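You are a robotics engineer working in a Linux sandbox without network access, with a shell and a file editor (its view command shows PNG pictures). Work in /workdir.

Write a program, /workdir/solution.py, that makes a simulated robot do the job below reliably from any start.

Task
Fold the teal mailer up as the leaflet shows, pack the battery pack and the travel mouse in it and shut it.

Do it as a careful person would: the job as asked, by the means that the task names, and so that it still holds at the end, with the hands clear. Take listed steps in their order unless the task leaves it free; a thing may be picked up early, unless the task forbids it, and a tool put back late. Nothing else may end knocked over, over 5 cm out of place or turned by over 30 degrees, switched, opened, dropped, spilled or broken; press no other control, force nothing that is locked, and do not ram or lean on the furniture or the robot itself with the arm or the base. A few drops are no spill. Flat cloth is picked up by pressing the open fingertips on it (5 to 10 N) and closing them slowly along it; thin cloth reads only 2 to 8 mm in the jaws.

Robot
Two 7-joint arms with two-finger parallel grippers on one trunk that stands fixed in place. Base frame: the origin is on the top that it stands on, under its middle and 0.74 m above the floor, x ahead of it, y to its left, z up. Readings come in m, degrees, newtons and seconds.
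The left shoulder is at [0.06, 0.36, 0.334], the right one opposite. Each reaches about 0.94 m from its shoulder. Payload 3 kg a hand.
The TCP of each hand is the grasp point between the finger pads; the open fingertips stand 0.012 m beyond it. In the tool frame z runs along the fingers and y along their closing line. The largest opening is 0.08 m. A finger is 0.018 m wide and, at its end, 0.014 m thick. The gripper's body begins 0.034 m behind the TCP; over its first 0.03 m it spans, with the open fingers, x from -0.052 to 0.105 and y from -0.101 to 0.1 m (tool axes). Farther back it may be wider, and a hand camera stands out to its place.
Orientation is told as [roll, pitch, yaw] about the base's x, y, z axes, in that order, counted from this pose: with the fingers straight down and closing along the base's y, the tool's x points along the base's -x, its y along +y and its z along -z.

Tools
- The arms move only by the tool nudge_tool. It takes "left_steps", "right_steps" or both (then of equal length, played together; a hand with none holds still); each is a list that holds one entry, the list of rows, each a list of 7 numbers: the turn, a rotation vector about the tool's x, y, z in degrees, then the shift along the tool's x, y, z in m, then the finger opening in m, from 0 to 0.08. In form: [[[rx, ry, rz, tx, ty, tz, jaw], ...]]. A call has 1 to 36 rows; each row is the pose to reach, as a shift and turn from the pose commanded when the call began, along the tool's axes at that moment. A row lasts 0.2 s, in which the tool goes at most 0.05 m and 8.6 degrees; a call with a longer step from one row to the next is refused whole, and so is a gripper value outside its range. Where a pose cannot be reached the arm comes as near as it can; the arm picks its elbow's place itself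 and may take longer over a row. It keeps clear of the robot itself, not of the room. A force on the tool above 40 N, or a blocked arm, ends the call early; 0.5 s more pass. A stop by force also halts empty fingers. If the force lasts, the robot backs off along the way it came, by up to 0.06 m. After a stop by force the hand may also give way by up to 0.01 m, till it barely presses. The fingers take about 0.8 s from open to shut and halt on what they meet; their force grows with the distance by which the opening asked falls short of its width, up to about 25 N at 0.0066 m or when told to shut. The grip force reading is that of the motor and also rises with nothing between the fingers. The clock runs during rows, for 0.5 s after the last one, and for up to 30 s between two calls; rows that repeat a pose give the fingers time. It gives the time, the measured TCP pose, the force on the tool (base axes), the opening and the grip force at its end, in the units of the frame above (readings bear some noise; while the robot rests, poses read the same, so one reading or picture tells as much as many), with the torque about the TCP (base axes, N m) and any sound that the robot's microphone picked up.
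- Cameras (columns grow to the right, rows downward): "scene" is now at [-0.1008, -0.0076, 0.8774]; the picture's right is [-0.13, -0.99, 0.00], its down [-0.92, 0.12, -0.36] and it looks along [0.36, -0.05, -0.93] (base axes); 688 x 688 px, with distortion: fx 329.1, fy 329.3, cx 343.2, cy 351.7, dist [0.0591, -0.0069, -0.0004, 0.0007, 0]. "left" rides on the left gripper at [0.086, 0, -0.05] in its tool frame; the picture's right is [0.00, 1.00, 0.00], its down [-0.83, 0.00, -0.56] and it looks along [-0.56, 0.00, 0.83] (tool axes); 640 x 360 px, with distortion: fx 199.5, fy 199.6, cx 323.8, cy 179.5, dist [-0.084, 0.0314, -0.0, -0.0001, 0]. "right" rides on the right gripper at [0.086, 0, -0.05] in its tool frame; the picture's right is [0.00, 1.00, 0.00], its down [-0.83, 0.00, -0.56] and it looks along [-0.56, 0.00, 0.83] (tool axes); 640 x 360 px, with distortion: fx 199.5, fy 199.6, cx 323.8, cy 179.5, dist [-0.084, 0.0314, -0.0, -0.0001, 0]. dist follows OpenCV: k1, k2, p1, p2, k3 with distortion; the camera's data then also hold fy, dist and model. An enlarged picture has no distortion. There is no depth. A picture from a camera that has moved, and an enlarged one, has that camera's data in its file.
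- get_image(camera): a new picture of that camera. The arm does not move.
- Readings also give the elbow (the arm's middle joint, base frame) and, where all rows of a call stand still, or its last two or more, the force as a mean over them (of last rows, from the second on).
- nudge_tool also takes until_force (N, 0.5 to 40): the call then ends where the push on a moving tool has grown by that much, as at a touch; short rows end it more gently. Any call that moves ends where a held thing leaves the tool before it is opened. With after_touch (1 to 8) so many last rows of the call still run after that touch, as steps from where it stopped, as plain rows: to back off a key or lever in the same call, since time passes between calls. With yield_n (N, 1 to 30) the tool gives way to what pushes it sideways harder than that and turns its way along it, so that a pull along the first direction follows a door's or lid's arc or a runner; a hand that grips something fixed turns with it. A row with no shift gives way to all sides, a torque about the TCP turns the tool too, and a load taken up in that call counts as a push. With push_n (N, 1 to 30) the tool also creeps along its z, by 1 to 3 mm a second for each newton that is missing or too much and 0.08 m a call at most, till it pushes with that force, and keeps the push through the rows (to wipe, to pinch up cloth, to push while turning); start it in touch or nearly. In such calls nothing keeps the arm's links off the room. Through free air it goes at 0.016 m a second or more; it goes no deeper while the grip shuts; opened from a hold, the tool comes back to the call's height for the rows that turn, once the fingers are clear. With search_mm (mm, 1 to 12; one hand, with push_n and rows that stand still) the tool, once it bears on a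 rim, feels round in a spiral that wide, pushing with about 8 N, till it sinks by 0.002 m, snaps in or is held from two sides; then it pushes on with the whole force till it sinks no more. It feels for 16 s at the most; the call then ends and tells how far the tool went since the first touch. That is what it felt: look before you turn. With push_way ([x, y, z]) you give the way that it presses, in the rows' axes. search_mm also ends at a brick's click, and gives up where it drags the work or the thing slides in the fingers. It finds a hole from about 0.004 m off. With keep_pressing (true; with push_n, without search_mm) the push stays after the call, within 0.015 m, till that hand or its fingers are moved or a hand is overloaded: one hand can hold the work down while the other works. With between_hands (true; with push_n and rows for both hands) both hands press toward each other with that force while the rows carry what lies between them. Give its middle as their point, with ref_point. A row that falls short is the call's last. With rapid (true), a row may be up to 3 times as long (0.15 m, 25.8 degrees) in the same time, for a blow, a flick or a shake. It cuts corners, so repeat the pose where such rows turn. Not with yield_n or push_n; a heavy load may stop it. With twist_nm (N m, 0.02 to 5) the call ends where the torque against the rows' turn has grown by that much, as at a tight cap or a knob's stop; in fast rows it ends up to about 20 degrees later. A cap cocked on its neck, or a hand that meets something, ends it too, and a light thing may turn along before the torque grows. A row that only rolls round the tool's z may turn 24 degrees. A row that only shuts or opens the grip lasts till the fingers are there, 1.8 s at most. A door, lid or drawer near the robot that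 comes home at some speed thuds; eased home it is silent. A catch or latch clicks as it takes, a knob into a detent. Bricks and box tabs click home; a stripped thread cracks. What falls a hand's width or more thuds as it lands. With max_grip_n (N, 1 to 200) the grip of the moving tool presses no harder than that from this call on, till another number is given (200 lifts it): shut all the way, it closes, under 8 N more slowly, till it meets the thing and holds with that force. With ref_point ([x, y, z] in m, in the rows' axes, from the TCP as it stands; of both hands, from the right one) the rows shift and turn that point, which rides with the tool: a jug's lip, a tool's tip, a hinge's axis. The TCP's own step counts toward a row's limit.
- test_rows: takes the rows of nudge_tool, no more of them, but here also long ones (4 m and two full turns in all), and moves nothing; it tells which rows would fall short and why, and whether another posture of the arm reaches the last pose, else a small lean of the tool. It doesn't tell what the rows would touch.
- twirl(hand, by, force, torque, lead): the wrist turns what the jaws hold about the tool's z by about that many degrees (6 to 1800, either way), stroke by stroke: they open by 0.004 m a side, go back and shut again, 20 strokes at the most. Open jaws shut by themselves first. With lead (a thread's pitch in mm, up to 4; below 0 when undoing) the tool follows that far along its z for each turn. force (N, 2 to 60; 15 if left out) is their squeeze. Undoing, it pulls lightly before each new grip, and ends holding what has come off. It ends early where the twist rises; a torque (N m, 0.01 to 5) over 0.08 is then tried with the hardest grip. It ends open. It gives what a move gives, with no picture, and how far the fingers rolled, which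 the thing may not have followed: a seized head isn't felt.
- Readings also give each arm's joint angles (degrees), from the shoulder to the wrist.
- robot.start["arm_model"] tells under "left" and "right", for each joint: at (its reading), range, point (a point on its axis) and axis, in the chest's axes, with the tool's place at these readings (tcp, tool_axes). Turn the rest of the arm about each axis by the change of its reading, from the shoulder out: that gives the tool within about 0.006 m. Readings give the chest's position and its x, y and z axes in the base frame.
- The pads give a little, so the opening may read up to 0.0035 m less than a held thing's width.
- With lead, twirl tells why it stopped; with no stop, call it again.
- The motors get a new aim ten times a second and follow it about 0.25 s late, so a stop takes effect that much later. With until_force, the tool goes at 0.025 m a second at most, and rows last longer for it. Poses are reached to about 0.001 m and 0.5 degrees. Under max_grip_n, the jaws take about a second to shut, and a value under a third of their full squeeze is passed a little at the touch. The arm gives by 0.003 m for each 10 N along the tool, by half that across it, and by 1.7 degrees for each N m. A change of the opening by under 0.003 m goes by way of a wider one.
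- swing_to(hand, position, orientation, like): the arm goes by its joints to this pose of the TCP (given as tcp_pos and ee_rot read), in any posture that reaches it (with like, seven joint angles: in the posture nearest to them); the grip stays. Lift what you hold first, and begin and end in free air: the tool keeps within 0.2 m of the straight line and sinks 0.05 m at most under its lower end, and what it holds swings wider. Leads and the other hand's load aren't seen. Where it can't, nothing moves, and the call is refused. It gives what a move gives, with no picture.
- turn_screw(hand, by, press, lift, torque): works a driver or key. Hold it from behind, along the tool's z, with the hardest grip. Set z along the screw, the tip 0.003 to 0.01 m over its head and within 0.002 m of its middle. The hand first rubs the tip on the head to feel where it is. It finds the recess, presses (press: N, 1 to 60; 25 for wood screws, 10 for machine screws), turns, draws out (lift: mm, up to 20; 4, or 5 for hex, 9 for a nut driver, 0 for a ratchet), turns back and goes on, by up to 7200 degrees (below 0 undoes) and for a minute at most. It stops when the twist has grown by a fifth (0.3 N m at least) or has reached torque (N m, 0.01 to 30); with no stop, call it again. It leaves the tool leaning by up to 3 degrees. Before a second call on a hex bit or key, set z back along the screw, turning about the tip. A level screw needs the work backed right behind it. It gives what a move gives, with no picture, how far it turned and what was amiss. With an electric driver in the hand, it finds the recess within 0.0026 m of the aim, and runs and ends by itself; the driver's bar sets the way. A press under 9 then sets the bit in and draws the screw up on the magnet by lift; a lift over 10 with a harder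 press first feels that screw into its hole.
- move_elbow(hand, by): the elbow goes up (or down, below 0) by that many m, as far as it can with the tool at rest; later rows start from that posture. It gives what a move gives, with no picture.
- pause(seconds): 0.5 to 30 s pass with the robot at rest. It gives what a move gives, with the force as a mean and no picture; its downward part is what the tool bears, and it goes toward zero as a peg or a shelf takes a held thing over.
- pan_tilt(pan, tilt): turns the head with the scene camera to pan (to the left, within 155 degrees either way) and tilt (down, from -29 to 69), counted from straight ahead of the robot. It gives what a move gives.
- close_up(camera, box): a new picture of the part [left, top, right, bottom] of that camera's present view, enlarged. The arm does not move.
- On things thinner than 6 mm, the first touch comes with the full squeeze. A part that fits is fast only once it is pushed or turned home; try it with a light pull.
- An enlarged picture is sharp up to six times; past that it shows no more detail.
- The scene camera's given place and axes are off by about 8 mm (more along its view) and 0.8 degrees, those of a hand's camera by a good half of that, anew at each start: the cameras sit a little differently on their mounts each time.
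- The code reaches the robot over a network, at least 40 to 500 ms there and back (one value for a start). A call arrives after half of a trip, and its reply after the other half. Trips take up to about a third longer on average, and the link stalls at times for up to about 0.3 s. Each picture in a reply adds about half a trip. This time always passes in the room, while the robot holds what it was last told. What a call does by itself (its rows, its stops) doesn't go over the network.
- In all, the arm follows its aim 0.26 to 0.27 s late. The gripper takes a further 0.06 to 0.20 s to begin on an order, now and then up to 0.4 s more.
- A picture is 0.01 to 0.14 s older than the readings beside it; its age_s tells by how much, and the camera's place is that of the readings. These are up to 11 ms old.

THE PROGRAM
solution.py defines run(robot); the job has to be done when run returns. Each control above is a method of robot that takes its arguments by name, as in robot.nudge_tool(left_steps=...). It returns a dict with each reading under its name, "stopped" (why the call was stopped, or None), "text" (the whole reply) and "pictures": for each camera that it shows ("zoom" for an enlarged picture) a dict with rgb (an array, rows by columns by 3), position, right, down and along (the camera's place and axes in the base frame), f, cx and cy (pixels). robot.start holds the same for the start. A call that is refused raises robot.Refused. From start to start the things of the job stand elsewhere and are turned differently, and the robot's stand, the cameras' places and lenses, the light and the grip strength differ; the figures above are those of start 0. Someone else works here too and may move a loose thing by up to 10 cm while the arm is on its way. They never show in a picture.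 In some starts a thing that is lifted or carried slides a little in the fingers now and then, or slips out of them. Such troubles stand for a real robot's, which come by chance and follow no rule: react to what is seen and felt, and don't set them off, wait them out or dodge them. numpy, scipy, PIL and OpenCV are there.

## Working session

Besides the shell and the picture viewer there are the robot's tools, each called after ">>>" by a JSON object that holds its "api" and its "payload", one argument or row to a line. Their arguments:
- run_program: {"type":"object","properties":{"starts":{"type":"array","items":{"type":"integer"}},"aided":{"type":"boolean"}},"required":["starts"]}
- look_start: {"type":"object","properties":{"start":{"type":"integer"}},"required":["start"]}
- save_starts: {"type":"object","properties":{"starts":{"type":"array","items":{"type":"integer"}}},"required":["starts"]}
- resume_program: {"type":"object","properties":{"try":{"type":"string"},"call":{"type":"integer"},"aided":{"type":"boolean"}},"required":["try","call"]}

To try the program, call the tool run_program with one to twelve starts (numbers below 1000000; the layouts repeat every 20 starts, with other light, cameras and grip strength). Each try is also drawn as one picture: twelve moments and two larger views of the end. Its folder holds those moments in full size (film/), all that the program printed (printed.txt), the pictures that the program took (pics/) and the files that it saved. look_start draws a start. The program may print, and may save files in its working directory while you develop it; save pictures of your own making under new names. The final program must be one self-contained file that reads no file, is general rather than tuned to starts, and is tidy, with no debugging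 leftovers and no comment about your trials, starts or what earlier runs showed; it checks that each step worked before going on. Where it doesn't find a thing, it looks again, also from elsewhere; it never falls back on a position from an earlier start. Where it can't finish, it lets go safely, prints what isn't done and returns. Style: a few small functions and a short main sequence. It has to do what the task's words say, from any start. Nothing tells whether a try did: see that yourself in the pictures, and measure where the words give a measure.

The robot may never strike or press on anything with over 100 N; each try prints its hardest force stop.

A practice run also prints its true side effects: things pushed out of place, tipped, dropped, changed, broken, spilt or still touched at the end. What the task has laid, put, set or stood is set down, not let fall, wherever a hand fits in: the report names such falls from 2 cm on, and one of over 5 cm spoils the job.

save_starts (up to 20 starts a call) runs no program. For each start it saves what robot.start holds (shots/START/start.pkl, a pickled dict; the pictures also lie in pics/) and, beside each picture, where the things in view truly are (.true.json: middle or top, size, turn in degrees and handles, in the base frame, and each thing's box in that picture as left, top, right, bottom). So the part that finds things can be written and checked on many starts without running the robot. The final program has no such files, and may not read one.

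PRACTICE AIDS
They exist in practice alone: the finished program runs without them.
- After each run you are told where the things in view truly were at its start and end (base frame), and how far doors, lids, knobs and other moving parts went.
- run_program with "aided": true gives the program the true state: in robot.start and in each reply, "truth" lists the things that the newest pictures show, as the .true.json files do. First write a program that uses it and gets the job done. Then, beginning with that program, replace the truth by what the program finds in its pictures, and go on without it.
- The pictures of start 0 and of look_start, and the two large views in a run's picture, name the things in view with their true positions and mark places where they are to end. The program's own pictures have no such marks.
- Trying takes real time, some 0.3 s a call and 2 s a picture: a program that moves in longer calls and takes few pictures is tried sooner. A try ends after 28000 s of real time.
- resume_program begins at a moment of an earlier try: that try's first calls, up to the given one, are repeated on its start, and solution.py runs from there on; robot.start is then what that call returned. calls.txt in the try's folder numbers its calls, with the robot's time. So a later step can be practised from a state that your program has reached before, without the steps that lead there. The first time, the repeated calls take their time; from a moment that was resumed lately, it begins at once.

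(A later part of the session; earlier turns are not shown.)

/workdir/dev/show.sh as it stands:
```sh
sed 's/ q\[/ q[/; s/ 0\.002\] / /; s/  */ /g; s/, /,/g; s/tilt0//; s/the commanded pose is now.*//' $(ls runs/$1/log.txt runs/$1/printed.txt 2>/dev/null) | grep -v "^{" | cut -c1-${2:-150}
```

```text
truly, at the start (base frame, m): teal mailer middle [0.277, -0.026, 0.002], turned 120.0 degrees; battery pack middle [0.238, 0.323, 0.008], turned -106.0 degrees; teal mailer inside top [0.273, -0.028, 0.003], turned 120.0 degrees; travel mouse middle [0.305, -0.38, 0.013], turned 96.0 degrees; teal mailer left inner wall middle [0.369, -0.187, 0.002], turned to 0.0 degrees (shut 90.0, open 0.0); teal mailer left wall top middle [0.353, -0.159, 0.002], turned to 0.0 degrees (shut 90.0, open 0.0); teal mailer left front ear middle [0.403, -0.082, 0.002], turned to -0.0 degrees (shut 90.0, open 0.0); teal mailer left outer wall middle [0.337, -0.131, 0.002], turned to -0.0 degrees (shut 90.0, open 0.0); teal mailer front wall middle [0.349, 0.015, 0.002], turned to 0.0 degrees (shut 90.0, open 0.0); teal mailer left back ear middle [0.261, -0.163, 0.002], turned to 0.0 degrees (shut 90.0, open 0.0); teal mailer right front ear middle [0.293, 0.111, 0.002], turned to -0.0 degrees (shut 90.0, open 0.0)
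truly, at the end (base frame, m): teal mailer middle [0.393, 0.002, 0.002], turned -91.0 degrees; teal mailer left wall top middle [0.394, 0.09, 0.061], turned to 88.7 degrees (shut 90.0, open 0.0); teal mailer right wall top middle [0.392, -0.086, 0.061], turned to 88.7 degrees (shut 90.0, open 0.0); teal mailer left outer wall middle [0.394, 0.093, 0.031], turned to 89.5 degrees (shut 90.0, open 0.0); teal mailer right outer wall middle [0.392, -0.089, 0.031], turned to 89.5 degrees (shut 90.0, open 0.0); teal mailer left inner wall middle [0.394, 0.086, 0.032], turned to 90.6 degrees (shut 90.0, open 0.0); teal mailer left lid wing middle [0.398, 0.08, 0.037], turned to 95.0 degrees (shut 90.0, open 0.0); teal mailer right inner wall middle [0.392, -0.082, 0.032], turned to 90.6 degrees (shut 90.0, open 0.0); teal mailer right lid wing middle [0.397, -0.074, 0.037], turned to 99.3 degrees (shut 90.0, open 0.0); red trackball ball middle [0.158, -0.46, 0.024], turned -156.0 degrees; small white dish middle [0.158, -0.46, 0.01], turned -156.0 degrees; teal mailer lid middle [0.397, 0.002, 0.058], turned to 94.6 degrees (shut 90.0, open 0.0); teal mailer back wall middle [0.448, 0.002, 0.031], turned to 87.9 degrees (shut 90.0, open 0.0); teal mailer tuck flap middle [0.344, 0.003, 0.03], turned to 84.6 degrees (shut 90.0, open 0.0); teal mailer front wall middle [0.339, 0.003, 0.031], turned to 90.6 degrees (shut 90.0, open 0.0)
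truly, parts that move: teal mailer left inner wall turns from 90 (shut) to 0 (open) degrees: 0 at the start, 0 to 110 on the way, 90.6 at the end; teal mailer left wall top turns from 90 (shut) to 0 (open) degrees: 0 at the start, -0.2 to 98.3 on the way, 88.7 at the end; teal mailer left front ear turns from 90 (shut) to 0 (open) degrees: -0 at the start, -23.3 to 165.4 on the way, 89.5 at the end; teal mailer left outer wall turns from 90 (shut) to 0 (open) degrees: -0 at the start, -0 to 90.5 on the way, 89.5 at the end; teal mailer front wall turns from 90 (shut) to 0 (open) degrees: 0 at the start, 0 to 146.4 on the way, 90.6 at the end; teal mailer left back ear turns from 90 (shut) to 0 (open) degrees: 0 at the start, 0 to 164.4 on the way, 89.5 at the end; teal mailer right front ear turns from 90 (shut) to 0 (open) degrees: -0 at the start, -23.3 to 163.8 on the way, 89.5 at the end; teal mailer right inner wall turns from 90 (shut) to 0 (open) degrees: 0 at the start, 0 to 111.2 on the way, 90.6 at the end
The mailer is folded, packed and shut.

start 35: the program ran to its end; ended at 1100 s after 493 calls; force stops 2, the hardest at 44 N; side effects: none; picture: runs/071_start35/film.png
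truly, at the start (base frame, m): teal mailer middle [0.3, 0.21, 0.002], turned 75.0 degrees; battery pack middle [0.312, 0.546, 0.008], turned 105.0 degrees; teal mailer inside top [0.296, 0.211, 0.003], turned 75.0 degrees; travel mouse middle [0.164, -0.145, 0.013], turned -160.0 degrees; teal mailer right inner wall middle [0.347, 0.39, 0.002], turned to 0.0 degrees (shut 90.0, open 0.0); teal mailer right wall top middle [0.339, 0.358, 0.002], turned to 0.0 degrees (shut 90.0, open 0.0); teal mailer right outer wall middle [0.331, 0.327, 0.002], turned to -0.0 degrees (shut 90.0, open 0.0); teal mailer right back ear middle [0.249, 0.339, 0.002], turned to 0.0 degrees (shut 90.0, open 0.0); teal mailer right front ear middle [0.408, 0.297, 0.002], turned to -0.0 degrees (shut 90.0, open 0.0); teal mailer front wall middle [0.38, 0.189, 0.002], turned to 0.0 degrees (shut 90.0, open 0.0); teal mailer left front ear middle [0.351, 0.082, 0.002], turned to -0.0 degrees (shut 90.0, open 0.0); teal mailer right lid wing middle [0.165, 0.35, 0.002], turned to 0.0 degrees (shut 90.0, open 0.0); teal mailer back wall middle [0.219, 0.231, 0.002], turned to -0.0 degrees (shut 90.0, open 0.0); teal mailer left outer wall middle [0.269, 0.094, 0.002], turned to -0.0 degrees (shut 90.0, open 0.0); teal mailer left wall top middle [0.261, 0.062, 0.002], turned to 0.0 degrees (shut 90.0, open 0.0); teal mailer left inner wall middle [0.252, 0.031, 0.002], turned to 0.0 degrees (shut 90.0, open 0.0)
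truly, at the end (base frame, m): teal mailer middle [0.355, 0.002, 0.002], turned -89.0 degrees; teal mailer left wall top middle [0.353, 0.089, 0.061], turned to 87.7 degrees (shut 90.0, open 0.0); teal mailer right wall top middle [0.356, -0.086, 0.061], turned to 87.2 degrees (shut 90.0, open 0.0); teal mailer left back ear middle [0.387, 0.09, 0.032], turned to 89.4 degrees (shut 90.0, open 0.0); teal mailer right back ear middle [0.389, -0.085, 0.032], turned to 89.4 degrees (shut 90.0, open 0.0); teal mailer left outer wall middle [0.353, 0.093, 0.031], turned to 89.5 degrees (shut 90.0, open 0.0); teal mailer right outer wall middle [0.356, -0.089, 0.031], turned to 89.5 degrees (shut 90.0, open 0.0); teal mailer left inner wall middle [0.353, 0.086, 0.032], turned to 91.6 degrees (shut 90.0, open 0.0); teal mailer left lid wing middle [0.362, 0.079, 0.037], turned to 97.0 degrees (shut 90.0, open 0.0); teal mailer right inner wall middle [0.356, -0.082, 0.032], turned to 92.1 degrees (shut 90.0, open 0.0); teal mailer right lid wing middle [0.364, -0.076, 0.036], turned to 95.3 degrees (shut 90.0, open 0.0); teal mailer lid middle [0.362, 0.002, 0.058], turned to 98.6 degrees (shut 90.0, open 0.0); teal mailer back wall middle [0.412, 0.003, 0.031], turned to 83.9 degrees (shut 90.0, open 0.0); teal mailer tuck flap middle [0.307, 0.001, 0.03], turned to 80.1 degrees (shut 90.0, open 0.0); teal mailer front wall middle [0.301, 0.001, 0.031], turned to 90.1 degrees (shut 90.0, open 0.0); red trackball ball middle [0.055, -0.201, 0.024], turned 176.0 degrees
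truly, parts that move: teal mailer right inner wall turns from 90 (shut) to 0 (open) degrees: 0 at the start, 0 to 109.2 on the way, 92.1 at the end; teal mailer right wall top turns from 90 (shut) to 0 (open) degrees: 0 at the start, -0.4 to 90.1 on the way, 87.2 at the end; teal mailer right outer wall turns from 90 (shut) to 0 (open) degrees: -0 at the start, -0.1 to 90.4 on the way, 89.5 at the end; teal mailer right back ear turns from 90 (shut) to 0 (open) degrees: 0 at the start, 0 to 165.7 on the way, 89.4 at the end; teal mailer right front ear turns from 90 (shut) to 0 (open) degrees: -0 at the start, -27.9 to 161.9 on the way, 89.5 at the end; teal mailer front wall turns from 90 (shut) to 0 (open) degrees: 0 at the start, 0 to 146.8 on the way, 90.1 at the end; teal mailer left front ear turns from 90 (shut) to 0 (open) degrees: -0 at the start, -27.9 to 161.3 on the way, 89.5 at the end; teal mailer right lid wing turns from 90 (shut) to 0 (open) degrees: 0 at the start, 0 to 163.9 on the way, 95.3 at the end
The mailer is folded, packed and shut.

start 36: the program ran to its end; ended at 953 s after 456 calls; force stops 1, the hardest at 40 N; side effects: none; picture: runs/071_start36/film.png
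truly, at the start (base frame, m): teal mailer middle [0.213, -0.109, 0.002], turned 78.0 degrees; battery pack middle [0.313, 0.149, 0.008], turned -175.0 degrees; teal mailer inside top [0.209, -0.108, 0.003], turned 78.0 degrees; travel mouse middle [0.255, -0.48, 0.013], turned 96.0 degrees; blue test lead middle [0.04, -0.887, 0.003]; blue test plug middle [-0.058, -0.845, 0.006], turned 90.0 degrees; blue test plug middle [-0.058, -0.929, 0.006], turned 90.0 degrees; red trackball ball middle [0.094, -0.55, 0.024], turned -147.0 degrees; small white dish middle [0.094, -0.55, 0.01], turned -147.0 degrees; white test plug middle [-0.058, -0.977, 0.006], turned 90.0 degrees; white test lead middle [0.04, -1.019, 0.003]; white test plug middle [-0.058, -1.061, 0.006], turned 90.0 degrees; teal mailer right front ear middle [0.317, -0.017, 0.002], turned to -0.0 degrees (shut 90.0, open 0.0); teal mailer front wall middle [0.295, -0.126, 0.002], turned to 0.0 degrees (shut 90.0, open 0.0)
truly, at the end (base frame, m): teal mailer middle [0.355, -0.001, 0.002], turned -90.0 degrees; teal mailer right wall top middle [0.356, -0.089, 0.061], turned to 87.6 degrees (shut 90.0, open 0.0); teal mailer left wall top middle [0.355, 0.087, 0.061], turned to 87.3 degrees (shut 90.0, open 0.0); teal mailer right outer wall middle [0.356, -0.092, 0.031], turned to 89.5 degrees (shut 90.0, open 0.0); teal mailer left outer wall middle [0.355, 0.09, 0.031], turned to 89.5 degrees (shut 90.0, open 0.0); teal mailer right inner wall middle [0.356, -0.085, 0.032], turned to 91.7 degrees (shut 90.0, open 0.0); teal mailer left inner wall middle [0.355, 0.083, 0.032], turned to 92.0 degrees (shut 90.0, open 0.0); teal mailer right lid wing middle [0.358, -0.077, 0.037], turned to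 98.4 degrees (shut 90.0, open 0.0); teal mailer left lid wing middle [0.357, 0.077, 0.037], turned to 94.6 degrees (shut 90.0, open 0.0); teal mailer lid middle [0.357, -0.001, 0.058], turned to 92.2 degrees (shut 90.0, open 0.0); teal mailer back wall middle [0.409, -0.001, 0.031], turned to 90.3 degrees (shut 90.0, open 0.0); teal mailer tuck flap middle [0.304, -0.001, 0.03], turned to 87.2 degrees (shut 90.0, open 0.0); teal mailer front wall middle [0.301, -0.001, 0.031], turned to 89.4 degrees (shut 90.0, open 0.0); red trackball ball middle [0.094, -0.55, 0.024], turned -147.0 degrees
truly, parts that move: teal mailer right front ear turns from 90 (shut) to 0 (open) degrees: -0 at the start, -23.1 to 161.9 on the way, 89.5 at the end; teal mailer front wall turns from 90 (shut) to 0 (open) degrees: 0 at the start, 0 to 146.4 on the way, 89.4 at the end; teal mailer right inner wall turns from 90 (shut) to 0 (open) degrees: 0 at the start, 0 to 110.9 on the way, 91.7 at the end; teal mailer right wall top turns from 90 (shut) to 0 (open) degrees: 0 at the start, -0.5 to 89.6 on the way, 87.6 at the end; teal mailer right outer wall turns from 90 (shut) to 0 (open) degrees: -0 at the start, -0.1 to 90.4 on the way, 89.5 at the end; teal mailer left front ear turns from 90 (shut) to 0 (open) degrees: -0 at the start, -23.1 to 165.8 on the way, 89.5 at the end; teal mailer left inner wall turns from 90 (shut) to 0 (open) degrees: 0 at the start, 0 to 113.5 on the way, 92 at the end; teal mailer left wall top turns from 90 (shut) to 0 (open) degrees: 0 at the start, -0.2 to 88.6 on the way, 87.3 at the end
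The mailer is folded, packed and shut.

start 24: the program ran to its end; ended at 1079 s after 510 calls; force stops 0; side effects: none; picture: runs/071_start24/film.png
truly, at the start (base frame, m): teal mailer middle [0.32, -0.143, 0.002], turned 96.0 degrees; battery pack middle [0.199, 0.056, 0.008], turned -109.0 degrees; teal mailer inside top [0.316, -0.144, 0.003], turned 96.0 degrees; travel mouse middle [0.255, -0.48, 0.013], turned 96.0 degrees; teal mailer front wall middle [0.403, -0.135, 0.002], turned to 0.0 degrees (shut 90.0, open 0.0); teal mailer right front ear middle [0.391, -0.025, 0.002], turned to -0.0 degrees (shut 90.0, open 0.0); blue test lead middle [0.04, -0.887, 0.003]; blue test plug middle [-0.058, -0.845, 0.006], turned 90.0 degrees; teal mailer left front ear middle [0.413, -0.246, 0.002], turned to -0.0 degrees (shut 90.0, open 0.0); red trackball ball middle [0.077, -0.593, 0.024], turned 173.0 degrees; small white dish middle [0.077, -0.593, 0.01], turned 173.0 degrees; teal mailer right outer wall middle [0.308, -0.023, 0.002], turned to -0.0 degrees (shut 90.0, open 0.0); blue test plug middle [-0.058, -0.929, 0.006], turned 90.0 degrees; teal mailer right wall top middle [0.305, 0.009, 0.002], turned to 0.0 degrees (shut 90.0, open 0.0); teal mailer left outer wall middle [0.332, -0.263, 0.002], turned to -0.0 degrees (shut 90.0, open 0.0); teal mailer right inner wall middle [0.302, 0.041, 0.002], turned to 0.0 degrees (shut 90.0, open 0.0)
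truly, at the end (base frame, m): teal mailer middle [0.35, 0.0, 0.002], turned -91.0 degrees; teal mailer right wall top middle [0.349, -0.088, 0.061], turned to 89.0 degrees (shut 90.0, open 0.0); teal mailer left wall top middle [0.352, 0.087, 0.06], turned to 92.9 degrees (shut 90.0, open 0.0); teal mailer right back ear middle [0.382, -0.089, 0.032], turned to 89.4 degrees (shut 90.0, open 0.0); teal mailer left back ear middle [0.385, 0.087, 0.032], turned to 89.4 degrees (shut 90.0, open 0.0); teal mailer right outer wall middle [0.349, -0.091, 0.031], turned to 89.5 degrees (shut 90.0, open 0.0); teal mailer left outer wall middle [0.352, 0.091, 0.031], turned to 89.5 degrees (shut 90.0, open 0.0); teal mailer right inner wall middle [0.349, -0.084, 0.032], turned to 90.3 degrees (shut 90.0, open 0.0); teal mailer right lid wing middle [0.356, -0.076, 0.037], turned to 100.7 degrees (shut 90.0, open 0.0); teal mailer left inner wall middle [0.352, 0.083, 0.031], turned to 86.4 degrees (shut 90.0, open 0.0); teal mailer left lid wing middle [0.359, 0.076, 0.037], turned to 97.6 degrees (shut 90.0, open 0.0); teal mailer lid middle [0.357, -0.001, 0.058], turned to 97.9 degrees (shut 90.0, open 0.0); teal mailer back wall middle [0.407, -0.001, 0.031], turned to 84.6 degrees (shut 90.0, open 0.0); teal mailer tuck flap middle [0.302, 0.0, 0.03], turned to 80.9 degrees (shut 90.0, open 0.0); teal mailer front wall middle [0.296, 0.0, 0.031], turned to 90.3 degrees (shut 90.0, open 0.0)
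truly, parts that move: teal mailer front wall turns from 90 (shut) to 0 (open) degrees: 0 at the start, 0 to 146.3 on the way, 90.3 at the end; teal mailer right front ear turns from 90 (shut) to 0 (open) degrees: -0 at the start, -22.9 to 162.8 on the way, 89.5 at the end; teal mailer left front ear turns from 90 (shut) to 0 (open) degrees: -0 at the start, -22.9 to 164.2 on the way, 89.5 at the end; teal mailer right outer wall turns from 90 (shut) to 0 (open) degrees: -0 at the start, -0.1 to 90.4 on the way, 89.5 at the end; teal mailer right wall top turns from 90 (shut) to 0 (open) degrees: 0 at the start, -0.4 to 90.7 on the way, 89 at the end; teal mailer left outer wall turns from 90 (shut) to 0 (open) degrees: -0 at the start, -0 to 90.5 on the way, 89.5 at the end; teal mailer right inner wall turns from 90 (shut) to 0 (open) degrees: 0 at the start, 0 to 109.7 on the way, 90.3 at the end; teal mailer left inner wall turns from 90 (shut) to 0 (open) degrees: 0 at the start, 0 to 109.9 on the way, 86.4 at the end
Stopped: the lid did not stay shut. Not done: shutting the lid.

start 25: the program ran to its end; ended at 1006 s after 462 calls; force stops 0; side effects: none; picture: runs/071_start25/film.png
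truly, at the start (base frame, m): teal mailer middle [0.372, -0.025, 0.002], turned 92.0 degrees; battery pack middle [0.228, 0.159, 0.008], turned 80.0 degrees; teal mailer inside top [0.368, -0.026, 0.003], turned 92.0 degrees; travel mouse middle [0.305, -0.38, 0.013], turned 96.0 degrees; teal mailer right front ear middle [0.449, 0.089, 0.002], turned to -0.0 degrees (shut 90.0, open 0.0); teal mailer right inner wall middle [0.364, 0.16, 0.002], turned to 0.0 degrees (shut 90.0, open 0.0); teal mailer right wall top middle [0.365, 0.128, 0.002], turned to 0.0 degrees (shut 90.0, open 0.0); teal mailer left inner wall middle [0.38, -0.211, 0.002], turned to 0.0 degrees (shut 90.0, open 0.0); teal mailer left front ear middle [0.459, -0.133, 0.002], turned to -0.0 degrees (shut 90.0, open 0.0); teal mailer right outer wall middle [0.366, 0.095, 0.002], turned to -0.0 degrees (shut 90.0, open 0.0); teal mailer left wall top middle [0.378, -0.179, 0.002], turned to 0.0 degrees (shut 90.0, open 0.0); teal mailer front wall middle [0.455, -0.022, 0.002], turned to -0.0 degrees (shut 90.0, open 0.0); teal mailer left outer wall middle [0.377, -0.146, 0.002], turned to -0.0 degrees (shut 90.0, open 0.0); teal mailer right back ear middle [0.285, 0.082, 0.002], turned to 0.0 degrees (shut 90.0, open 0.0); teal mailer back wall middle [0.288, -0.029, 0.002], turned to -0.0 degrees (shut 90.0, open 0.0); teal mailer left back ear middle [0.294, -0.14, 0.002], turned to 0.0 degrees (shut 90.0, open 0.0)
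truly, at the end (base frame, m): teal mailer middle [0.401, -0.002, 0.002], turned -90.0 degrees; teal mailer right wall top middle [0.401, -0.09, 0.061], turned to 88.3 degrees (shut 90.0, open 0.0); teal mailer left wall top middle [0.401, 0.086, 0.06], turned to 91.8 degrees (shut 90.0, open 0.0); teal mailer right outer wall middle [0.401, -0.093, 0.031], turned to 89.5 degrees (shut 90.0, open 0.0); teal mailer left outer wall middle [0.401, 0.089, 0.031], turned to 89.5 degrees (shut 90.0, open 0.0); teal mailer right inner wall middle [0.401, -0.086, 0.032], turned to 91.0 degrees (shut 90.0, open 0.0); teal mailer right lid wing middle [0.404, -0.077, 0.037], turned to 102.1 degrees (shut 90.0, open 0.0); teal mailer left inner wall middle [0.401, 0.082, 0.031], turned to 87.5 degrees (shut 90.0, open 0.0); teal mailer left lid wing middle [0.404, 0.075, 0.037], turned to 97.8 degrees (shut 90.0, open 0.0); teal mailer lid middle [0.404, -0.002, 0.058], turned to 93.7 degrees (shut 90.0, open 0.0); red trackball ball middle [0.151, -0.516, 0.024], turned 178.0 degrees; small white dish middle [0.151, -0.516, 0.01], turned 178.0 degrees; teal mailer back wall middle [0.456, -0.002, 0.031], turned to 88.8 degrees (shut 90.0, open 0.0); teal mailer tuck flap middle [0.351, -0.002, 0.03], turned to 85.6 degrees (shut 90.0, open 0.0); teal mailer front wall middle [0.347, -0.002, 0.031], turned to 89.9 degrees (shut 90.0, open 0.0)
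truly, parts that move: teal mailer right front ear turns from 90 (shut) to 0 (open) degrees: -0 at the start, -24.8 to 161.5 on the way, 89.5 at the end; teal mailer right inner wall turns from 90 (shut) to 0 (open) degrees: 0 at the start, 0 to 111.3 on the way, 91 at the end; teal mailer right wall top turns from 90 (shut) to 0 (open) degrees: 0 at the start, -0.4 to 93.2 on the way, 88.3 at the end; teal mailer left inner wall turns from 90 (shut) to 0 (open) degrees: 0 at the start, 0 to 111.4 on the way, 87.5 at the end; teal mailer left front ear turns from 90 (shut) to 0 (open) degrees: -0 at the start, -24.8 to 163.4 on the way, 89.5 at the end; teal mailer right outer wall turns from 90 (shut) to 0 (open) degrees: -0 at the start, -0 to 90.4 on the way, 89.5 at the end; teal mailer left wall top turns from 90 (shut) to 0 (open) degrees: 0 at the start, -0.2 to 99 on the way, 91.8 at the end; teal mailer front wall turns from 90 (shut) to 0 (open) degrees: -0 at the start, -0 to 146.9 on the way, 89.9 at the end
The mailer is folded, packed and shut.

start 39: the program ran to its end; ended at 899 s after 448 calls; force stops 0; side effects: none; picture: runs/071_start39/film.png
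truly, at the start (base frame, m): teal mailer middle [0.344, -0.028, 0.002], turned 117.0 degrees; battery pack middle [0.414, 0.239, 0.008], turned 117.0 degrees; teal mailer inside top [0.34, -0.03, 0.003], turned 117.0 degrees; travel mouse middle [0.249, -0.382, 0.013], turned 96.0 degrees; teal mailer left inner wall middle [0.429, -0.193, 0.002], turned to 0.0 degrees (shut 90.0, open 0.0); teal mailer left wall top middle [0.414, -0.165, 0.002], turned to 0.0 degrees (shut 90.0, open 0.0); teal mailer right front ear middle [0.366, 0.108, 0.002], turned to -0.0 degrees (shut 90.0, open 0.0); teal mailer left outer wall middle [0.399, -0.135, 0.002], turned to -0.0 degrees (shut 90.0, open 0.0); teal mailer left front ear middle [0.468, -0.089, 0.002], turned to -0.0 degrees (shut 90.0, open 0.0); teal mailer front wall middle [0.418, 0.01, 0.002], turned to 0.0 degrees (shut 90.0, open 0.0); teal mailer left back ear middle [0.322, -0.165, 0.002], turned to 0.0 degrees (shut 90.0, open 0.0); teal mailer right outer wall middle [0.288, 0.079, 0.002], turned to -0.0 degrees (shut 90.0, open 0.0); teal mailer right wall top middle [0.273, 0.108, 0.002], turned to 0.0 degrees (shut 90.0, open 0.0); teal mailer right inner wall middle [0.259, 0.137, 0.002], turned to 0.0 degrees (shut 90.0, open 0.0); teal mailer left lid wing middle [0.242, -0.194, 0.002], turned to 0.0 degrees (shut 90.0, open 0.0); teal mailer back wall middle [0.269, -0.067, 0.002], turned to -0.0 degrees (shut 90.0, open 0.0)
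truly, at the end (base frame, m): teal mailer middle [0.401, -0.002, 0.002], turned -91.0 degrees; teal mailer right wall top middle [0.4, -0.09, 0.061], turned to 89.2 degrees (shut 90.0, open 0.0); teal mailer left wall top middle [0.402, 0.085, 0.061], turned to 89.9 degrees (shut 90.0, open 0.0); teal mailer right outer wall middle [0.4, -0.093, 0.031], turned to 89.5 degrees (shut 90.0, open 0.0); teal mailer left outer wall middle [0.402, 0.089, 0.031], turned to 89.5 degrees (shut 90.0, open 0.0); teal mailer right inner wall middle [0.401, -0.086, 0.032], turned to 90.1 degrees (shut 90.0, open 0.0); teal mailer right lid wing middle [0.404, -0.078, 0.037], turned to 101.3 degrees (shut 90.0, open 0.0); teal mailer left inner wall middle [0.402, 0.082, 0.032], turned to 89.4 degrees (shut 90.0, open 0.0); teal mailer left lid wing middle [0.406, 0.074, 0.037], turned to 97.9 degrees (shut 90.0, open 0.0); red trackball ball middle [0.171, -0.515, 0.024], turned -159.0 degrees; small white dish middle [0.171, -0.515, 0.01], turned -159.0 degrees; teal mailer lid middle [0.404, -0.002, 0.058], turned to 94.0 degrees (shut 90.0, open 0.0); teal mailer back wall middle [0.456, -0.003, 0.031], turned to 88.5 degrees (shut 90.0, open 0.0); teal mailer tuck flap middle [0.351, -0.002, 0.03], turned to 85.3 degrees (shut 90.0, open 0.0); teal mailer front wall middle [0.347, -0.002, 0.031], turned to 90.1 degrees (shut 90.0, open 0.0)
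truly, parts that move: teal mailer left inner wall turns from 90 (shut) to 0 (open) degrees: 0 at the start, 0 to 111.3 on the way, 89.4 at the end; teal mailer left wall top turns from 90 (shut) to 0 (open) degrees: 0 at the start, -0.2 to 93.1 on the way, 89.9 at the end; teal mailer right front ear turns from 90 (shut) to 0 (open) degrees: -0 at the start, -24.4 to 162.5 on the way, 89.5 at the end; teal mailer left outer wall turns from 90 (shut) to 0 (open) degrees: -0 at the start, -0 to 90.5 on the way, 89.5 at the end; teal mailer left front ear turns from 90 (shut) to 0 (open) degrees: -0 at the start, -24.4 to 163.2 on the way, 89.5 at the end; teal mailer front wall turns from 90 (shut) to 0 (open) degrees: 0 at the start, 0 to 146.8 on the way, 90.1 at the end; teal mailer left back ear turns from 90 (shut) to 0 (open) degrees: 0 at the start, 0 to 164.8 on the way, 89.8 at the end; teal mailer right outer wall turns from 90 (shut) to 0 (open) degrees: -0 at the start, -0 to 90.5 on the way, 89.5 at the end
The mailer is folded, packed and shut.

start 33: the program ran to its end; ended at 648 s after 303 calls; force stops 0; side effects: none; picture: runs/071_start33/film.png
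truly, at the start (base frame, m): teal mailer middle [0.331, -0.098, 0.002], turned 126.0 degrees; battery pack middle [0.352, 0.16, 0.008], turned 147.0 degrees; teal mailer inside top [0.328, -0.1, 0.003], turned 126.0 degrees; travel mouse middle [0.305, -0.48, 0.013], turned 96.0 degrees; teal mailer front wall middle [0.398, -0.049, 0.002], turned to 0.0 degrees (shut 90.0, open 0.0); teal mailer left inner wall middle [0.44, -0.248, 0.002], turned to 0.0 degrees (shut 90.0, open 0.0); teal mailer left front ear middle [0.463, -0.139, 0.002], turned to -0.0 degrees (shut 90.0, open 0.0); teal mailer left wall top middle [0.421, -0.222, 0.002], turned to 0.0 degrees (shut 90.0, open 0.0); teal mailer left back ear middle [0.33, -0.236, 0.002], turned to 0.0 degrees (shut 90.0, open 0.0); teal mailer left lid wing middle [0.256, -0.277, 0.002], turned to 0.0 degrees (shut 90.0, open 0.0); teal mailer right front ear middle [0.332, 0.04, 0.002], turned to -0.0 degrees (shut 90.0, open 0.0); teal mailer left outer wall middle [0.402, -0.195, 0.002], turned to -0.0 degrees (shut 90.0, open 0.0); teal mailer right outer wall middle [0.26, 0.0, 0.002], turned to -0.0 degrees (shut 90.0, open 0.0)
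truly, at the end (base frame, m): teal mailer middle [0.402, -0.003, 0.002], turned -90.0 degrees; battery pack middle [0.386, 0.291, 0.008], turned 169.0 degrees; teal mailer inside top [0.406, -0.003, 0.003], turned -90.0 degrees; travel mouse middle [0.305, -0.48, 0.013], turned 96.0 degrees; teal mailer tuck flap middle [0.493, -0.003, 0.187], turned to -1.2 degrees (shut 90.0, open 0.0); teal mailer left lid wing middle [0.474, 0.098, 0.112], turned to 0.9 degrees (shut 90.0, open 0.0); teal mailer lid middle [0.474, -0.003, 0.111], turned to -8.0 degrees (shut 90.0, open 0.0); teal mailer left wall top middle [0.402, 0.084, 0.06], turned to 91.5 degrees (shut 90.0, open 0.0); teal mailer right lid wing middle [0.474, -0.104, 0.112], turned to 1.0 degrees (shut 90.0, open 0.0); teal mailer left inner wall middle [0.402, 0.081, 0.031], turned to 87.8 degrees (shut 90.0, open 0.0); teal mailer left outer wall middle [0.402, 0.088, 0.031], turned to 89.5 degrees (shut 90.0, open 0.0); teal mailer left front ear middle [0.369, 0.084, 0.032], turned to 89.4 degrees (shut 90.0, open 0.0); teal mailer right inner wall middle [0.402, -0.185, 0.024], turned to -0.6 degrees (shut 90.0, open 0.0); teal mailer front wall middle [0.345, -0.003, 0.031], turned to 85.2 degrees (shut 90.0, open 0.0); teal mailer back wall middle [0.459, -0.003, 0.031], turned to 84.3 degrees (shut 90.0, open 0.0); teal mailer right wall top middle [0.402, -0.156, 0.01], turned to 19.9 degrees (shut 90.0, open 0.0)
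truly, parts that move: teal mailer front wall turns from 90 (shut) to 0 (open) degrees: 0 at the start, 0 to 145.8 on the way, 85.2 at the end; teal mailer left inner wall turns from 90 (shut) to 0 (open) degrees: 0 at the start, 0 to 110.7 on the way, 87.8 at the end; teal mailer left front ear turns from 90 (shut) to 0 (open) degrees: -0 at the start, -21.7 to 164.6 on the way, 89.4 at the end; teal mailer left wall top turns from 90 (shut) to 0 (open) degrees: 0 at the start, -0.2 to 99.1 on the way, 91.5 at the end; teal mailer left back ear turns from 90 (shut) to 0 (open) degrees: 0 at the start, 0 to 164.9 on the way, 89.4 at the end; teal mailer left lid wing turns from 90 (shut) to 0 (open) degrees: 0 at the start, 0 to 1.3 on the way, 0.9 at the end; teal mailer right front ear turns from 90 (shut) to 0 (open) degrees: -0 at the start, -21.7 to 161.4 on the way, 85.1 at the end; teal mailer left outer wall turns from 90 (shut) to 0 (open) degrees: -0 at the start, -0 to 90.4 on the way, 89.5 at the end
Stopped: the right side flap did not stay raised. Not done: the right side, packing the battery pack, packing the travel mouse, the left wing, the tuck and the right wing, shutting the lid.
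```

```bash
cd /workdir; sh dev/show.sh 071_start33 170 | sed -n '/== the right side/,$p' | head -36; echo; for s in 20 35 36; do echo "-- $s"; sh dev/show.sh 071_start$s 130 | grep -B2 -A2 "STOP.*limit\|blocked"; done
```

```text
== the right side 537.7 #243
 p50 LOOK t=539 #247 [0.42,0.11] err[0.6 0.3 0.1] !RBE+10 | BW=85 LIW=86 LWT=93 RBE=69 @[0.375,0.073] -130
down t=548 l p[0.3894,0.0864,0.0418] d[-0.6 -1.1 -0.2] F[0.0,0.3,0.1] g0.0094 q[ 43 19 -2 149 4 12 37]
 p51 LOOK t=548 #254 [0.48,0.15] err[ 0.3 -0. 0.2] | @[0.4,-0.001] -90
 p52 r @[0.401,0.0] -90
 p53 r RIW=3 ROW=7 RWT=4 @[0.4,-0.001] -90
up t=572 r p[0.3947,-0.1063,0.1177] d[ 0.4 -0.2 -0.1] F[0.1,0.0,0.2] g0.0 q[ 24 4 10 153 87 28 42]
 p54 r ROW=4 @[0.4,-0.001] -90
 p55 r RIW=-1 RWT=16 @[0.401,-0.001] -90
 p56 LOOK t=576 #269 [0.47,0.17] ROW~8 err[ 0.2 -0.3 0.2] !RWT-13 | @[0.401,-0.001] -90
 p57 r @[0.4,-0.001] -90 tilt1
 p58 r @[0.402,-0.002] -90
up t=600 r p[0.3947,-0.1062,0.118] d[-0.3 -0.3 0.2] F[-0.2,-0.6,-0.7] g0.0 q[ 23 4 11 153 87 29 42]
 p59 r LIW=88 @[0.401,-0.002] -90
 p60 r RWT=20 @[0.401,-0.003] -90
 p61 LOOK t=603 #284 [0.48,0.16] ROW~6 err[-0.6 0.7 0.1] !RIW+10 !RWT-10 | @[0.401,-0.003] -90
 p62 r @[0.401,-0.001] -90
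 p63 r @[0.401,-0.003] -90
up t=628 r p[0.396,-0.1079,0.1183] d[ 0.2 -0.7 0.5] F[-0.8,0.7,-0.3] g0.0 q[ 25 4 9 153 87 28 42]
 p64 r ROW=6 @[0.401,-0.003] -90
 p65 r @[0.402,-0.003] -90
 p66 LOOK t=631 #299 [0.48,0.16] ROW~7 err[ 0. -0.4 0.2] !RIW+10 !RWT-10 | @[0.402,-0.003] -90
Stopped: the right side flap did not stay raised. Not done: the right side,packing the battery pack,packing the travel mouse,the left wing,the tuck and the right wing,shu
Stopped: the right side flap did not stay raised. Not done: the right side,packing the battery pack,packing the travel mouse,the left wing,the tuck and the right wing,shu

-- 20
== the front wall 34.6 #23
 p03 LOOK t=35 #26 [0.76] FW~0 err[-1.1 -0.7 0. ] | @[0.306,-0.037] 110
STOP 65.8 #30 nudge_tool stopped in row 36 (left hand): the force on the tool passed its limit at 40 N (the readings are from afte
dragged t=66 l p[0.3791,-0.053,0.018] d[ 0.3 -0.1 0.6] F[0.6,-0.8,2.2] g0.0797 q[ 51 38 -5 113 30 55 24]
 p04 LOOK t=73 #35 [0.06,0.78] FW~0 err[-0.8 -0.7 0.1] | @[0.387,-0.038] 110
--
jaw t=633 r p[0.391,-0.0894,0.042] d[ 0. -0.1 0. ] F[-0.5,3.1,2.0] g0.0118 q[ 19 20 19 152 9 4 28]
 p54 r RIW=108 RWT=70 @[0.401,-0.002] -90
STOP 634.7 #260 nudge_tool stopped in row 2 (left hand): the force on the tool passed its limit at 40 N (the readings are from aft
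sq t=635 r p[0.391,-0.0903,0.0418] d[0. 0. 0.] F[-0.6,-1.5,-0.1] g0.0102 q[ 23 19 15 152 7 6 30]
 p55 r @[0.401,-0.003] -91 tilt1
-- 35
 p82 LOOK t=873 #409 [0.66] lid~16 RW~10 tuck~-4 err[1.2 1.8 0.1] !RW+9 !lid+16 !BW-11 | @[0.355,-0.003] -91
grip t=893 l p[0.3013,0.039,0.0492] d[-0.1 0.4 0.7] F[0.8,-0.1,0.4] g0.0027 q[ 24 17 23 153 -30 14 -15]
STOP 903.0 #415 nudge_tool stopped in row 9 (right hand): the force on the tool passed its limit at 44 N (the readings are from af
tuck t=905 r p[0.3833,-0.073,0.2075] d[ 0.8 -0.7 1.4] F[3.4,-2.8,2.3] g0.0022 q[ 33 -12 4 158 110 32 23]
 p83 r lid=11 tuck=4 @[0.356,-0.001] -90
STOP 908.6 #418 nudge_tool stopped in row 8 (right hand): the force on the tool passed its limit at 41 N (the readings are from af
twisted t=909 r p[0.4396,-0.0699,0.2074] d[0. 0. 0.] F[-0.1,-0.6,2.8] g0.0021 q[-14 -1 40 146 80 48 56]
 p84 r BW=84 lid=-2 tuck=0 @[0.357,0.001] -89
-- 36
 p58 r RIW=110 RWT=70 @[0.359,-0.002] -90
 p59 LOOK t=594 #284 [0.42,0.26] err[ 0.3 -0.7 0. ] | @[0.359,-0.002] -90
STOP 603.8 #286 nudge_tool stopped in row 12 (left hand): the force on the tool passed its limit at 40 N (the readings are from af
palm t=605 r p[0.3475,-0.0893,0.0345] d[0. 0. 0.] F[0.6,-1.7,-0.1] g0.0091 q[ 2 22 31 151 -50 14 80]
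 p60 r FW=86 LBE=89 LFE=89 @[0.359,-0.002] -90
```

```bash
cd /workdir; cat > dev/end.sh <<'EOF'
for s in "$@"; do echo "-- $s"; sh dev/show.sh $s 190 | sed -n '/== shutting/,$p' | grep -v "^grip\|^wing\|^hold\|^The\|^==\|left the tool" | sed 's/ q\[.*//; s/ t=[0-9]* [lr] p\[[^]]*\]//; s/@.*//; s/ p[0-9]* [lr] /> /; s/ p[0-9]* LOOK t=[0-9]* #[0-9]*/LOOK/; s/ g0.*//; s/ d\[[^]]*\]//' | tr '\n' ' '; echo; done
EOF
sh dev/end.sh 071_start{20,23,24,25,29,32,35,36,39}
```

```text
-- 071_start20
> LWT=93  48 F[0.8,-0.5,2.7] > BW=91 lid=45 tuck=63  113 F[0.4,0.8,2.2] > lid=48 tuck=109  76 F[-1.0,-0.9,4.3] > lid=72  80 F[1.3,-1.3,3.5] > lid=77 tuck=101  90 F[-2.9,-4.4,18.4] > FW=90 lid=93 tuck=87  >  LOOK [0.67] lid~96 err[ 0.9 0.4 -0.3] !lid+3 |  
-- 071_start23
>  48 F[-0.8,1.9,2.2] > BW=91 lid=44 tuck=62  113 F[0.3,-0.2,2.0] > lid=48 tuck=108  76 F[-4.1,-0.6,5.1] > lid=73 tuck=105  80 F[-0.2,-0.4,3.5] > lid=78 tuck=100  90 F[-2.3,-4.3,18.9] > BW=89 lid=93 tuck=86  >  LOOK [0.62] lid~99 err[0.3 0.5 0.3] !lid+6 |  
-- 071_start24
> LIW=86 LWT=94  48 F[-2.6,0.8,3.2] > BW=91 lid=46 tuck=60  113 F[-4.1,0.2,3.4] > BW=90 lid=54 tuck=104  76 F[0.0,0.6,4.7] > lid=74 tuck=101  80 F[0.2,-1.1,2.4] > lid=80 tuck=98  90 F[0.6,-3.5,18.8] > BW=87 lid=96 tuck=83  >  LOOK [0.49,0.61] lid~84 err[ 1. 0.3 179.8] !LW+20 !lid-12 |  >  48 F[-0.3,-0.2,-0.3] >  113 F[-0.2,-0.5,0.3] >  76 F[-1.1,0.0,0.5] >  80 F[-0.6,0.6,0.5] >  90 F[0.2,-5.4,17.9] >  >  LOOK [0.57] lid~83 err[ 0.8 0.4 179.9] !LW+20 !lid-14 !tuck+9 |  >  48 F[0.3,-0.1,0.6] >  113 F[1.0,1.0,0.1] >  76 F[-0.5,-0.5,0.1] >  80 F[-0.5,-0.5,0.0] >  90 F[0.7,-6.2,17.5] > BW=85 lid=98 tuck=81  >  LOOK [0.66] lid~82 err[ 1.3 0.3 -179.9] !LW+20 !lid-16 !tuck+11 |  Stopped: the lid did not stay shut. Not done: shutting the lid. Stopped: the lid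 did not stay shut. Not done: shutting the lid. 
-- 071_start25
>  48 F[-0.4,-1.9,2.1] > BW=91 LWT=93 lid=45 tuck=61  113 F[-2.5,1.0,1.6] > lid=50 tuck=109  76 F[-0.1,1.3,3.9] > lid=72 tuck=106  80 F[1.4,-1.4,2.1] > lid=78 tuck=100  90 F[-2.6,-4.5,17.8] > BW=89 lid=94 tuck=86  >  LOOK [0.64] lid~96 err[0. 0.2 0.2] |  
-- 071_start29
>  48 F[-0.6,0.9,1.7] > BW=91 lid=45 tuck=61  113 F[-3.8,-0.7,2.4] > lid=50 tuck=106  76 F[-2.5,-2.1,5.2] > lid=73 tuck=102  80 F[0.6,-0.1,2.1] > lid=78 tuck=100  90 F[-1.7,-3.7,16.5] > BW=89 lid=94 tuck=85  >  LOOK [0.66] lid~98 err[0.1 0.7 0.4] !lid+4 |  
-- 071_start32
>  48 F[-0.5,-0.4,3.6] > BW=91 lid=44 tuck=62  113 F[-1.6,-1.0,1.9] > lid=50 tuck=106  76 F[-2.5,-0.5,3.8] > lid=75 tuck=101  80 F[2.9,0.1,2.6] > lid=79 tuck=98  90 F[0.3,-4.7,16.6] > BW=88 lid=94 tuck=85  >  LOOK [0.68] lid~96 err[-0.3 -0.8 0.3] |  
-- 071_start35
>  48 F[-0.8,-0.9,2.8] > lid=56 tuck=50  113 F[-3.6,-0.9,3.0] > lid=60 tuck=97  113 F[-3.1,-1.0,2.1] > tuck=109  76 F[2.1,1.4,4.0] > BW=87 LWT=88 lid=77 tuck=104  80 F[0.1,-0.3,3.1] > lid=82 tuck=95  90 F[-0.3,-6.0,18.1] > BW=84 lid=98 tuck=80  >  LOOK [0.56] lid~92 err[ 1.8 1.2 -0. ] !lid-7 |  
-- 071_start36
>  48 F[-0.7,1.4,1.4] > BW=91 lid=45 tuck=62  113 F[-2.8,1.0,3.3] > lid=50 tuck=110  76 F[0.2,-0.4,3.9] > lid=72 tuck=104  80 F[3.5,1.0,2.1] > lid=77 tuck=100  90 F[-2.1,-4.1,17.2] > FW=89 lid=92 tuck=87  >  LOOK [0.55] lid~90 err[1. 0.3 0.4] |  
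-- 071_start39
> LWT=90  48 F[0.2,1.0,1.8] > BW=91 lid=46 tuck=58  113 F[-1.8,-0.5,1.3] > lid=49 tuck=109  76 F[-3.3,0.4,5.5] > lid=72 tuck=105  80 F[-0.3,-0.2,2.7] > lid=78 tuck=100  90 F[-1.5,-3.8,19.0] > BW=89 lid=94 tuck=85  >  LOOK [0.67] lid~98 err[1.8 1. 0.6] !lid+4 |  
```

```bash
cd /workdir; for r in runs/07[01]*; do echo "${r#runs/} $(sed -n '/== the back wall/,/== packing the battery/p' $r/log.txt | grep -o '^ear3\|^eased\|^== the right\|^up \|^90 \|RBE=[0-9]*\|RFE=[0-9]*' | tr '\n' ' ' | sed 's/RBE=/b/g; s/RFE=/f/g')"; done; sh dev/show.sh 071_start33 150 | sed -n '/^lid t/,/== the right side/p' | sed 's/ q\[.*//'
```

```text
070_start1 up  f88 ear3 b102 f86 eased b101 90  b104 b102 b104 b101 == the right b86 up  b89 f89 90  b90 f90 
070_start10 up  ear3 b104 eased b103 90  b108 b106 b108 b106 == the right b88 up  90  f89 b94 b92 b89 b91 
070_start11 up  ear3 b96 eased b94 90  == the right b72 up  b88 90  b90 f90 
070_start13 up  ear3 b102 eased b100 90  b102 b109 b106 == the right b86 up  b88 f89 90  b92 b90 f90 
070_start17 up  ear3 b100 eased 90  b102 b107 == the right b86 up  b88 f89 90  b90 b92 b89 f90 
070_start18 up  ear3 b103 eased b101 90  b102 b105 b101 b105 b102 == the right b86 up  b88 90  f89 b91 f92 b94 f90 b91 b89 
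070_start19 
070_start2 up  f86 ear3 b101 f84 eased b99 90  b102 b100 == the right b84 up  b89 f89 90  b93 b90 f91 
070_start4 
070_start5 up  ear3 b105 eased b104 90  b107 b104 b106 b103 b108 b105 == the right b86 up  b88 f89 90  b91 f90 
070_start7 up  f88 ear3 b100 f87 eased 90  b102 b106 b108 b111 b108 eased == the right b87 up  b89 f89 90  b91 f92 f90 b89 
070_start8 up  ear3 b106 eased b104 90  b107 b105 b109 b105 == the right b89 up  f89 90  b94 b91 b89 f90 
071_start20 up  ear3 b97 eased b94 90  b95 == the right b74 up  b89 f89 90  b91 b89 
071_start23 up  f87 ear3 b95 f84 eased b92 90  == the right b73 up  b89 f89 90  b95 f95 f90 b89 
071_start24 up  ear3 b100 eased b98 90  b103 b100 b102 b100 == the right b86 up  b88 f89 90  b92 b89 b91 
071_start25 up  ear3 b96 eased b93 90  b95 eased eased == the right b72 up  b85 90  b90 f90 
071_start29 up  f88 ear3 b105 f86 eased b103 90  b105 b103 b107 b102 == the right b87 up  b89 f89 90  b92 f94 f90 b89 
071_start32 up  ear3 b102 eased b100 90  b102 b100 == the right b86 up  b89 f89 90  b93 f95 b91 f92 f90 b89 
071_start33 up  up  ear3 b95 eased b91 90  b93 == the right b69 up  up  up  
071_start35 up  ear3 b103 eased b101 90  b102 b104 b106 b104 == the right b87 up  f89 90  b90 
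071_start36 up  f87 ear3 b99 f85 eased b97 90  b101 == the right b85 up  b89 f89 90  b93 b89 
071_start39 up  ear3 b100 eased b99 90  b104 b102 b100 == the right b85 up  b88 f89 90  b91 b89 b91 f91 
lid t=442 l p[0.3909,0.03,0.2099] d[ 0.1 -0.8 0.5] F[2.1,-0.2,1.1] g0.0028
 p32 r BW=92 lid=6 tuck=-8 @[0.376,0.069] -124
ear3 t=456 r p[0.3324,-0.0595,0.0549] d[-1.4 -0.3 5.5] F[-2.9,-1.3,19.1] g0.08
 p33 r lid=1 RBE=95 tuck=0 @[0.377,0.069] -123
eased t=464 r p[0.3359,-0.0619,0.0551] d[-1.2 0.1 3.7] F[-3.7,1.3,12.6] g0.08
 p34 r lid=-9 RBE=91 tuck=-2 @[0.382,0.069] -124
 p35 LOOK t=464 #206 [0.48,0.35] BW~91 err[ 0.4 0.4 -0.2] | BW=91 @[0.382,0.069] -124
90 t=482 l p[0.4337,0.1613,0.1236] d[ 0.3 -0.3 0.2] F[0.5,0.0,-0.2] g0.0
 p36 l LBE=89 LFE=89 LIW=4 LOW=85 LWT=4 @[0.382,0.068] -124 tilt1
over t=486 l p[0.4135,0.1301,0.0748] d[ 1. -0.9 0.2] F[-0.5,0.4,1.1] g0.0601
 p37 l LIW=10 LOW=90 LWT=80 @[0.381,0.068] -124
145 t=490 l p[0.4158,0.1358,0.0403] d[-0.2 -0.4 0.7] F[-0.8,-1.5,1.5] g0.0335
 p38 l LIW=44 LWT=99 @[0.381,0.068] -124
 p39 LOOK t=490 #217 [0.32,0.14] err[ 0.1 0.2 -0. ] !LIW+15 !LWT-10 | @[0.381,0.068] -124
STOP 496.5 #218 nudge_tool stopped in row 5 (left hand): the held thing left the tool; 
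jaw t=498 l p[0.4181,0.1401,0.0414] d[0.7 0.1 0.4] F[-0.6,0.5,-0.4] g0.0226
 p40 l LIW=59 @[0.381,0.067] -124
jaw t=501 l p[0.4209,0.145,0.0432] d[-0.1 -0.5 1.2] F[-0.4,1.4,4.0] g0.0144
 p41 l LIW=93 LWT=77 @[0.381,0.067] -123
sq t=503 l p[0.4203,0.1436,0.0439] d[-0.6 -1.8 2.9] F[-3.5,-4.3,8.8] g0.0133
 p42 l LIW=97 LWT=74 @[0.381,0.067] -123
jaw t=506 l p[0.4177,0.1406,0.0412] d[0.3 0.6 0.2] F[0.4,0.3,-0.6] g0.0245
 p43 l LIW=82 LOW=88 LWT=76 @[0.381,0.067] -123
jaw t=510 l p[0.4208,0.1453,0.0423] d[-0.2 -0.2 0.1] F[-1.0,-2.3,0.1] g0.0139
 p44 l LIW=99 LWT=73 RBE=93 @[0.381,0.067] -123
sq t=513 l p[0.4218,0.1457,0.0434] d[0.9 0.3 2.4] F[-1.1,2.6,4.9] g0.009
 p45 l LIW=111 LOW=90 LWT=69 @[0.382,0.067] -123
 p46 LOOK t=513 #233 [0.32,0.12] err[-0.1 0.3 0.2] | @[0.382,0.067] -123
palm t=524 l p[0.4213,0.1457,0.0303] d[-0. 0.5 1.2] F[-0.3,3.0,4.1] g0.009
 p47 l FW=85 @[0.382,0.067] -123
TXT 527.5 heard: click,click
seat t=528 l p[0.4222,0.1453,0.0275] d[-1.2 0.7 8. ] F[-7.6,4.5,26.5] g0.0095
 p48 l LIW=91 LWT=90 @[0.382,0.067] -124
seat t=531 l p[0.422,0.1447,0.0276] d[-1. 0.7 8. ] F[-6.6,4.6,26.7] g0.0122
 p49 l @[0.382,0.067] -124
== the right side 537.7 #243
```

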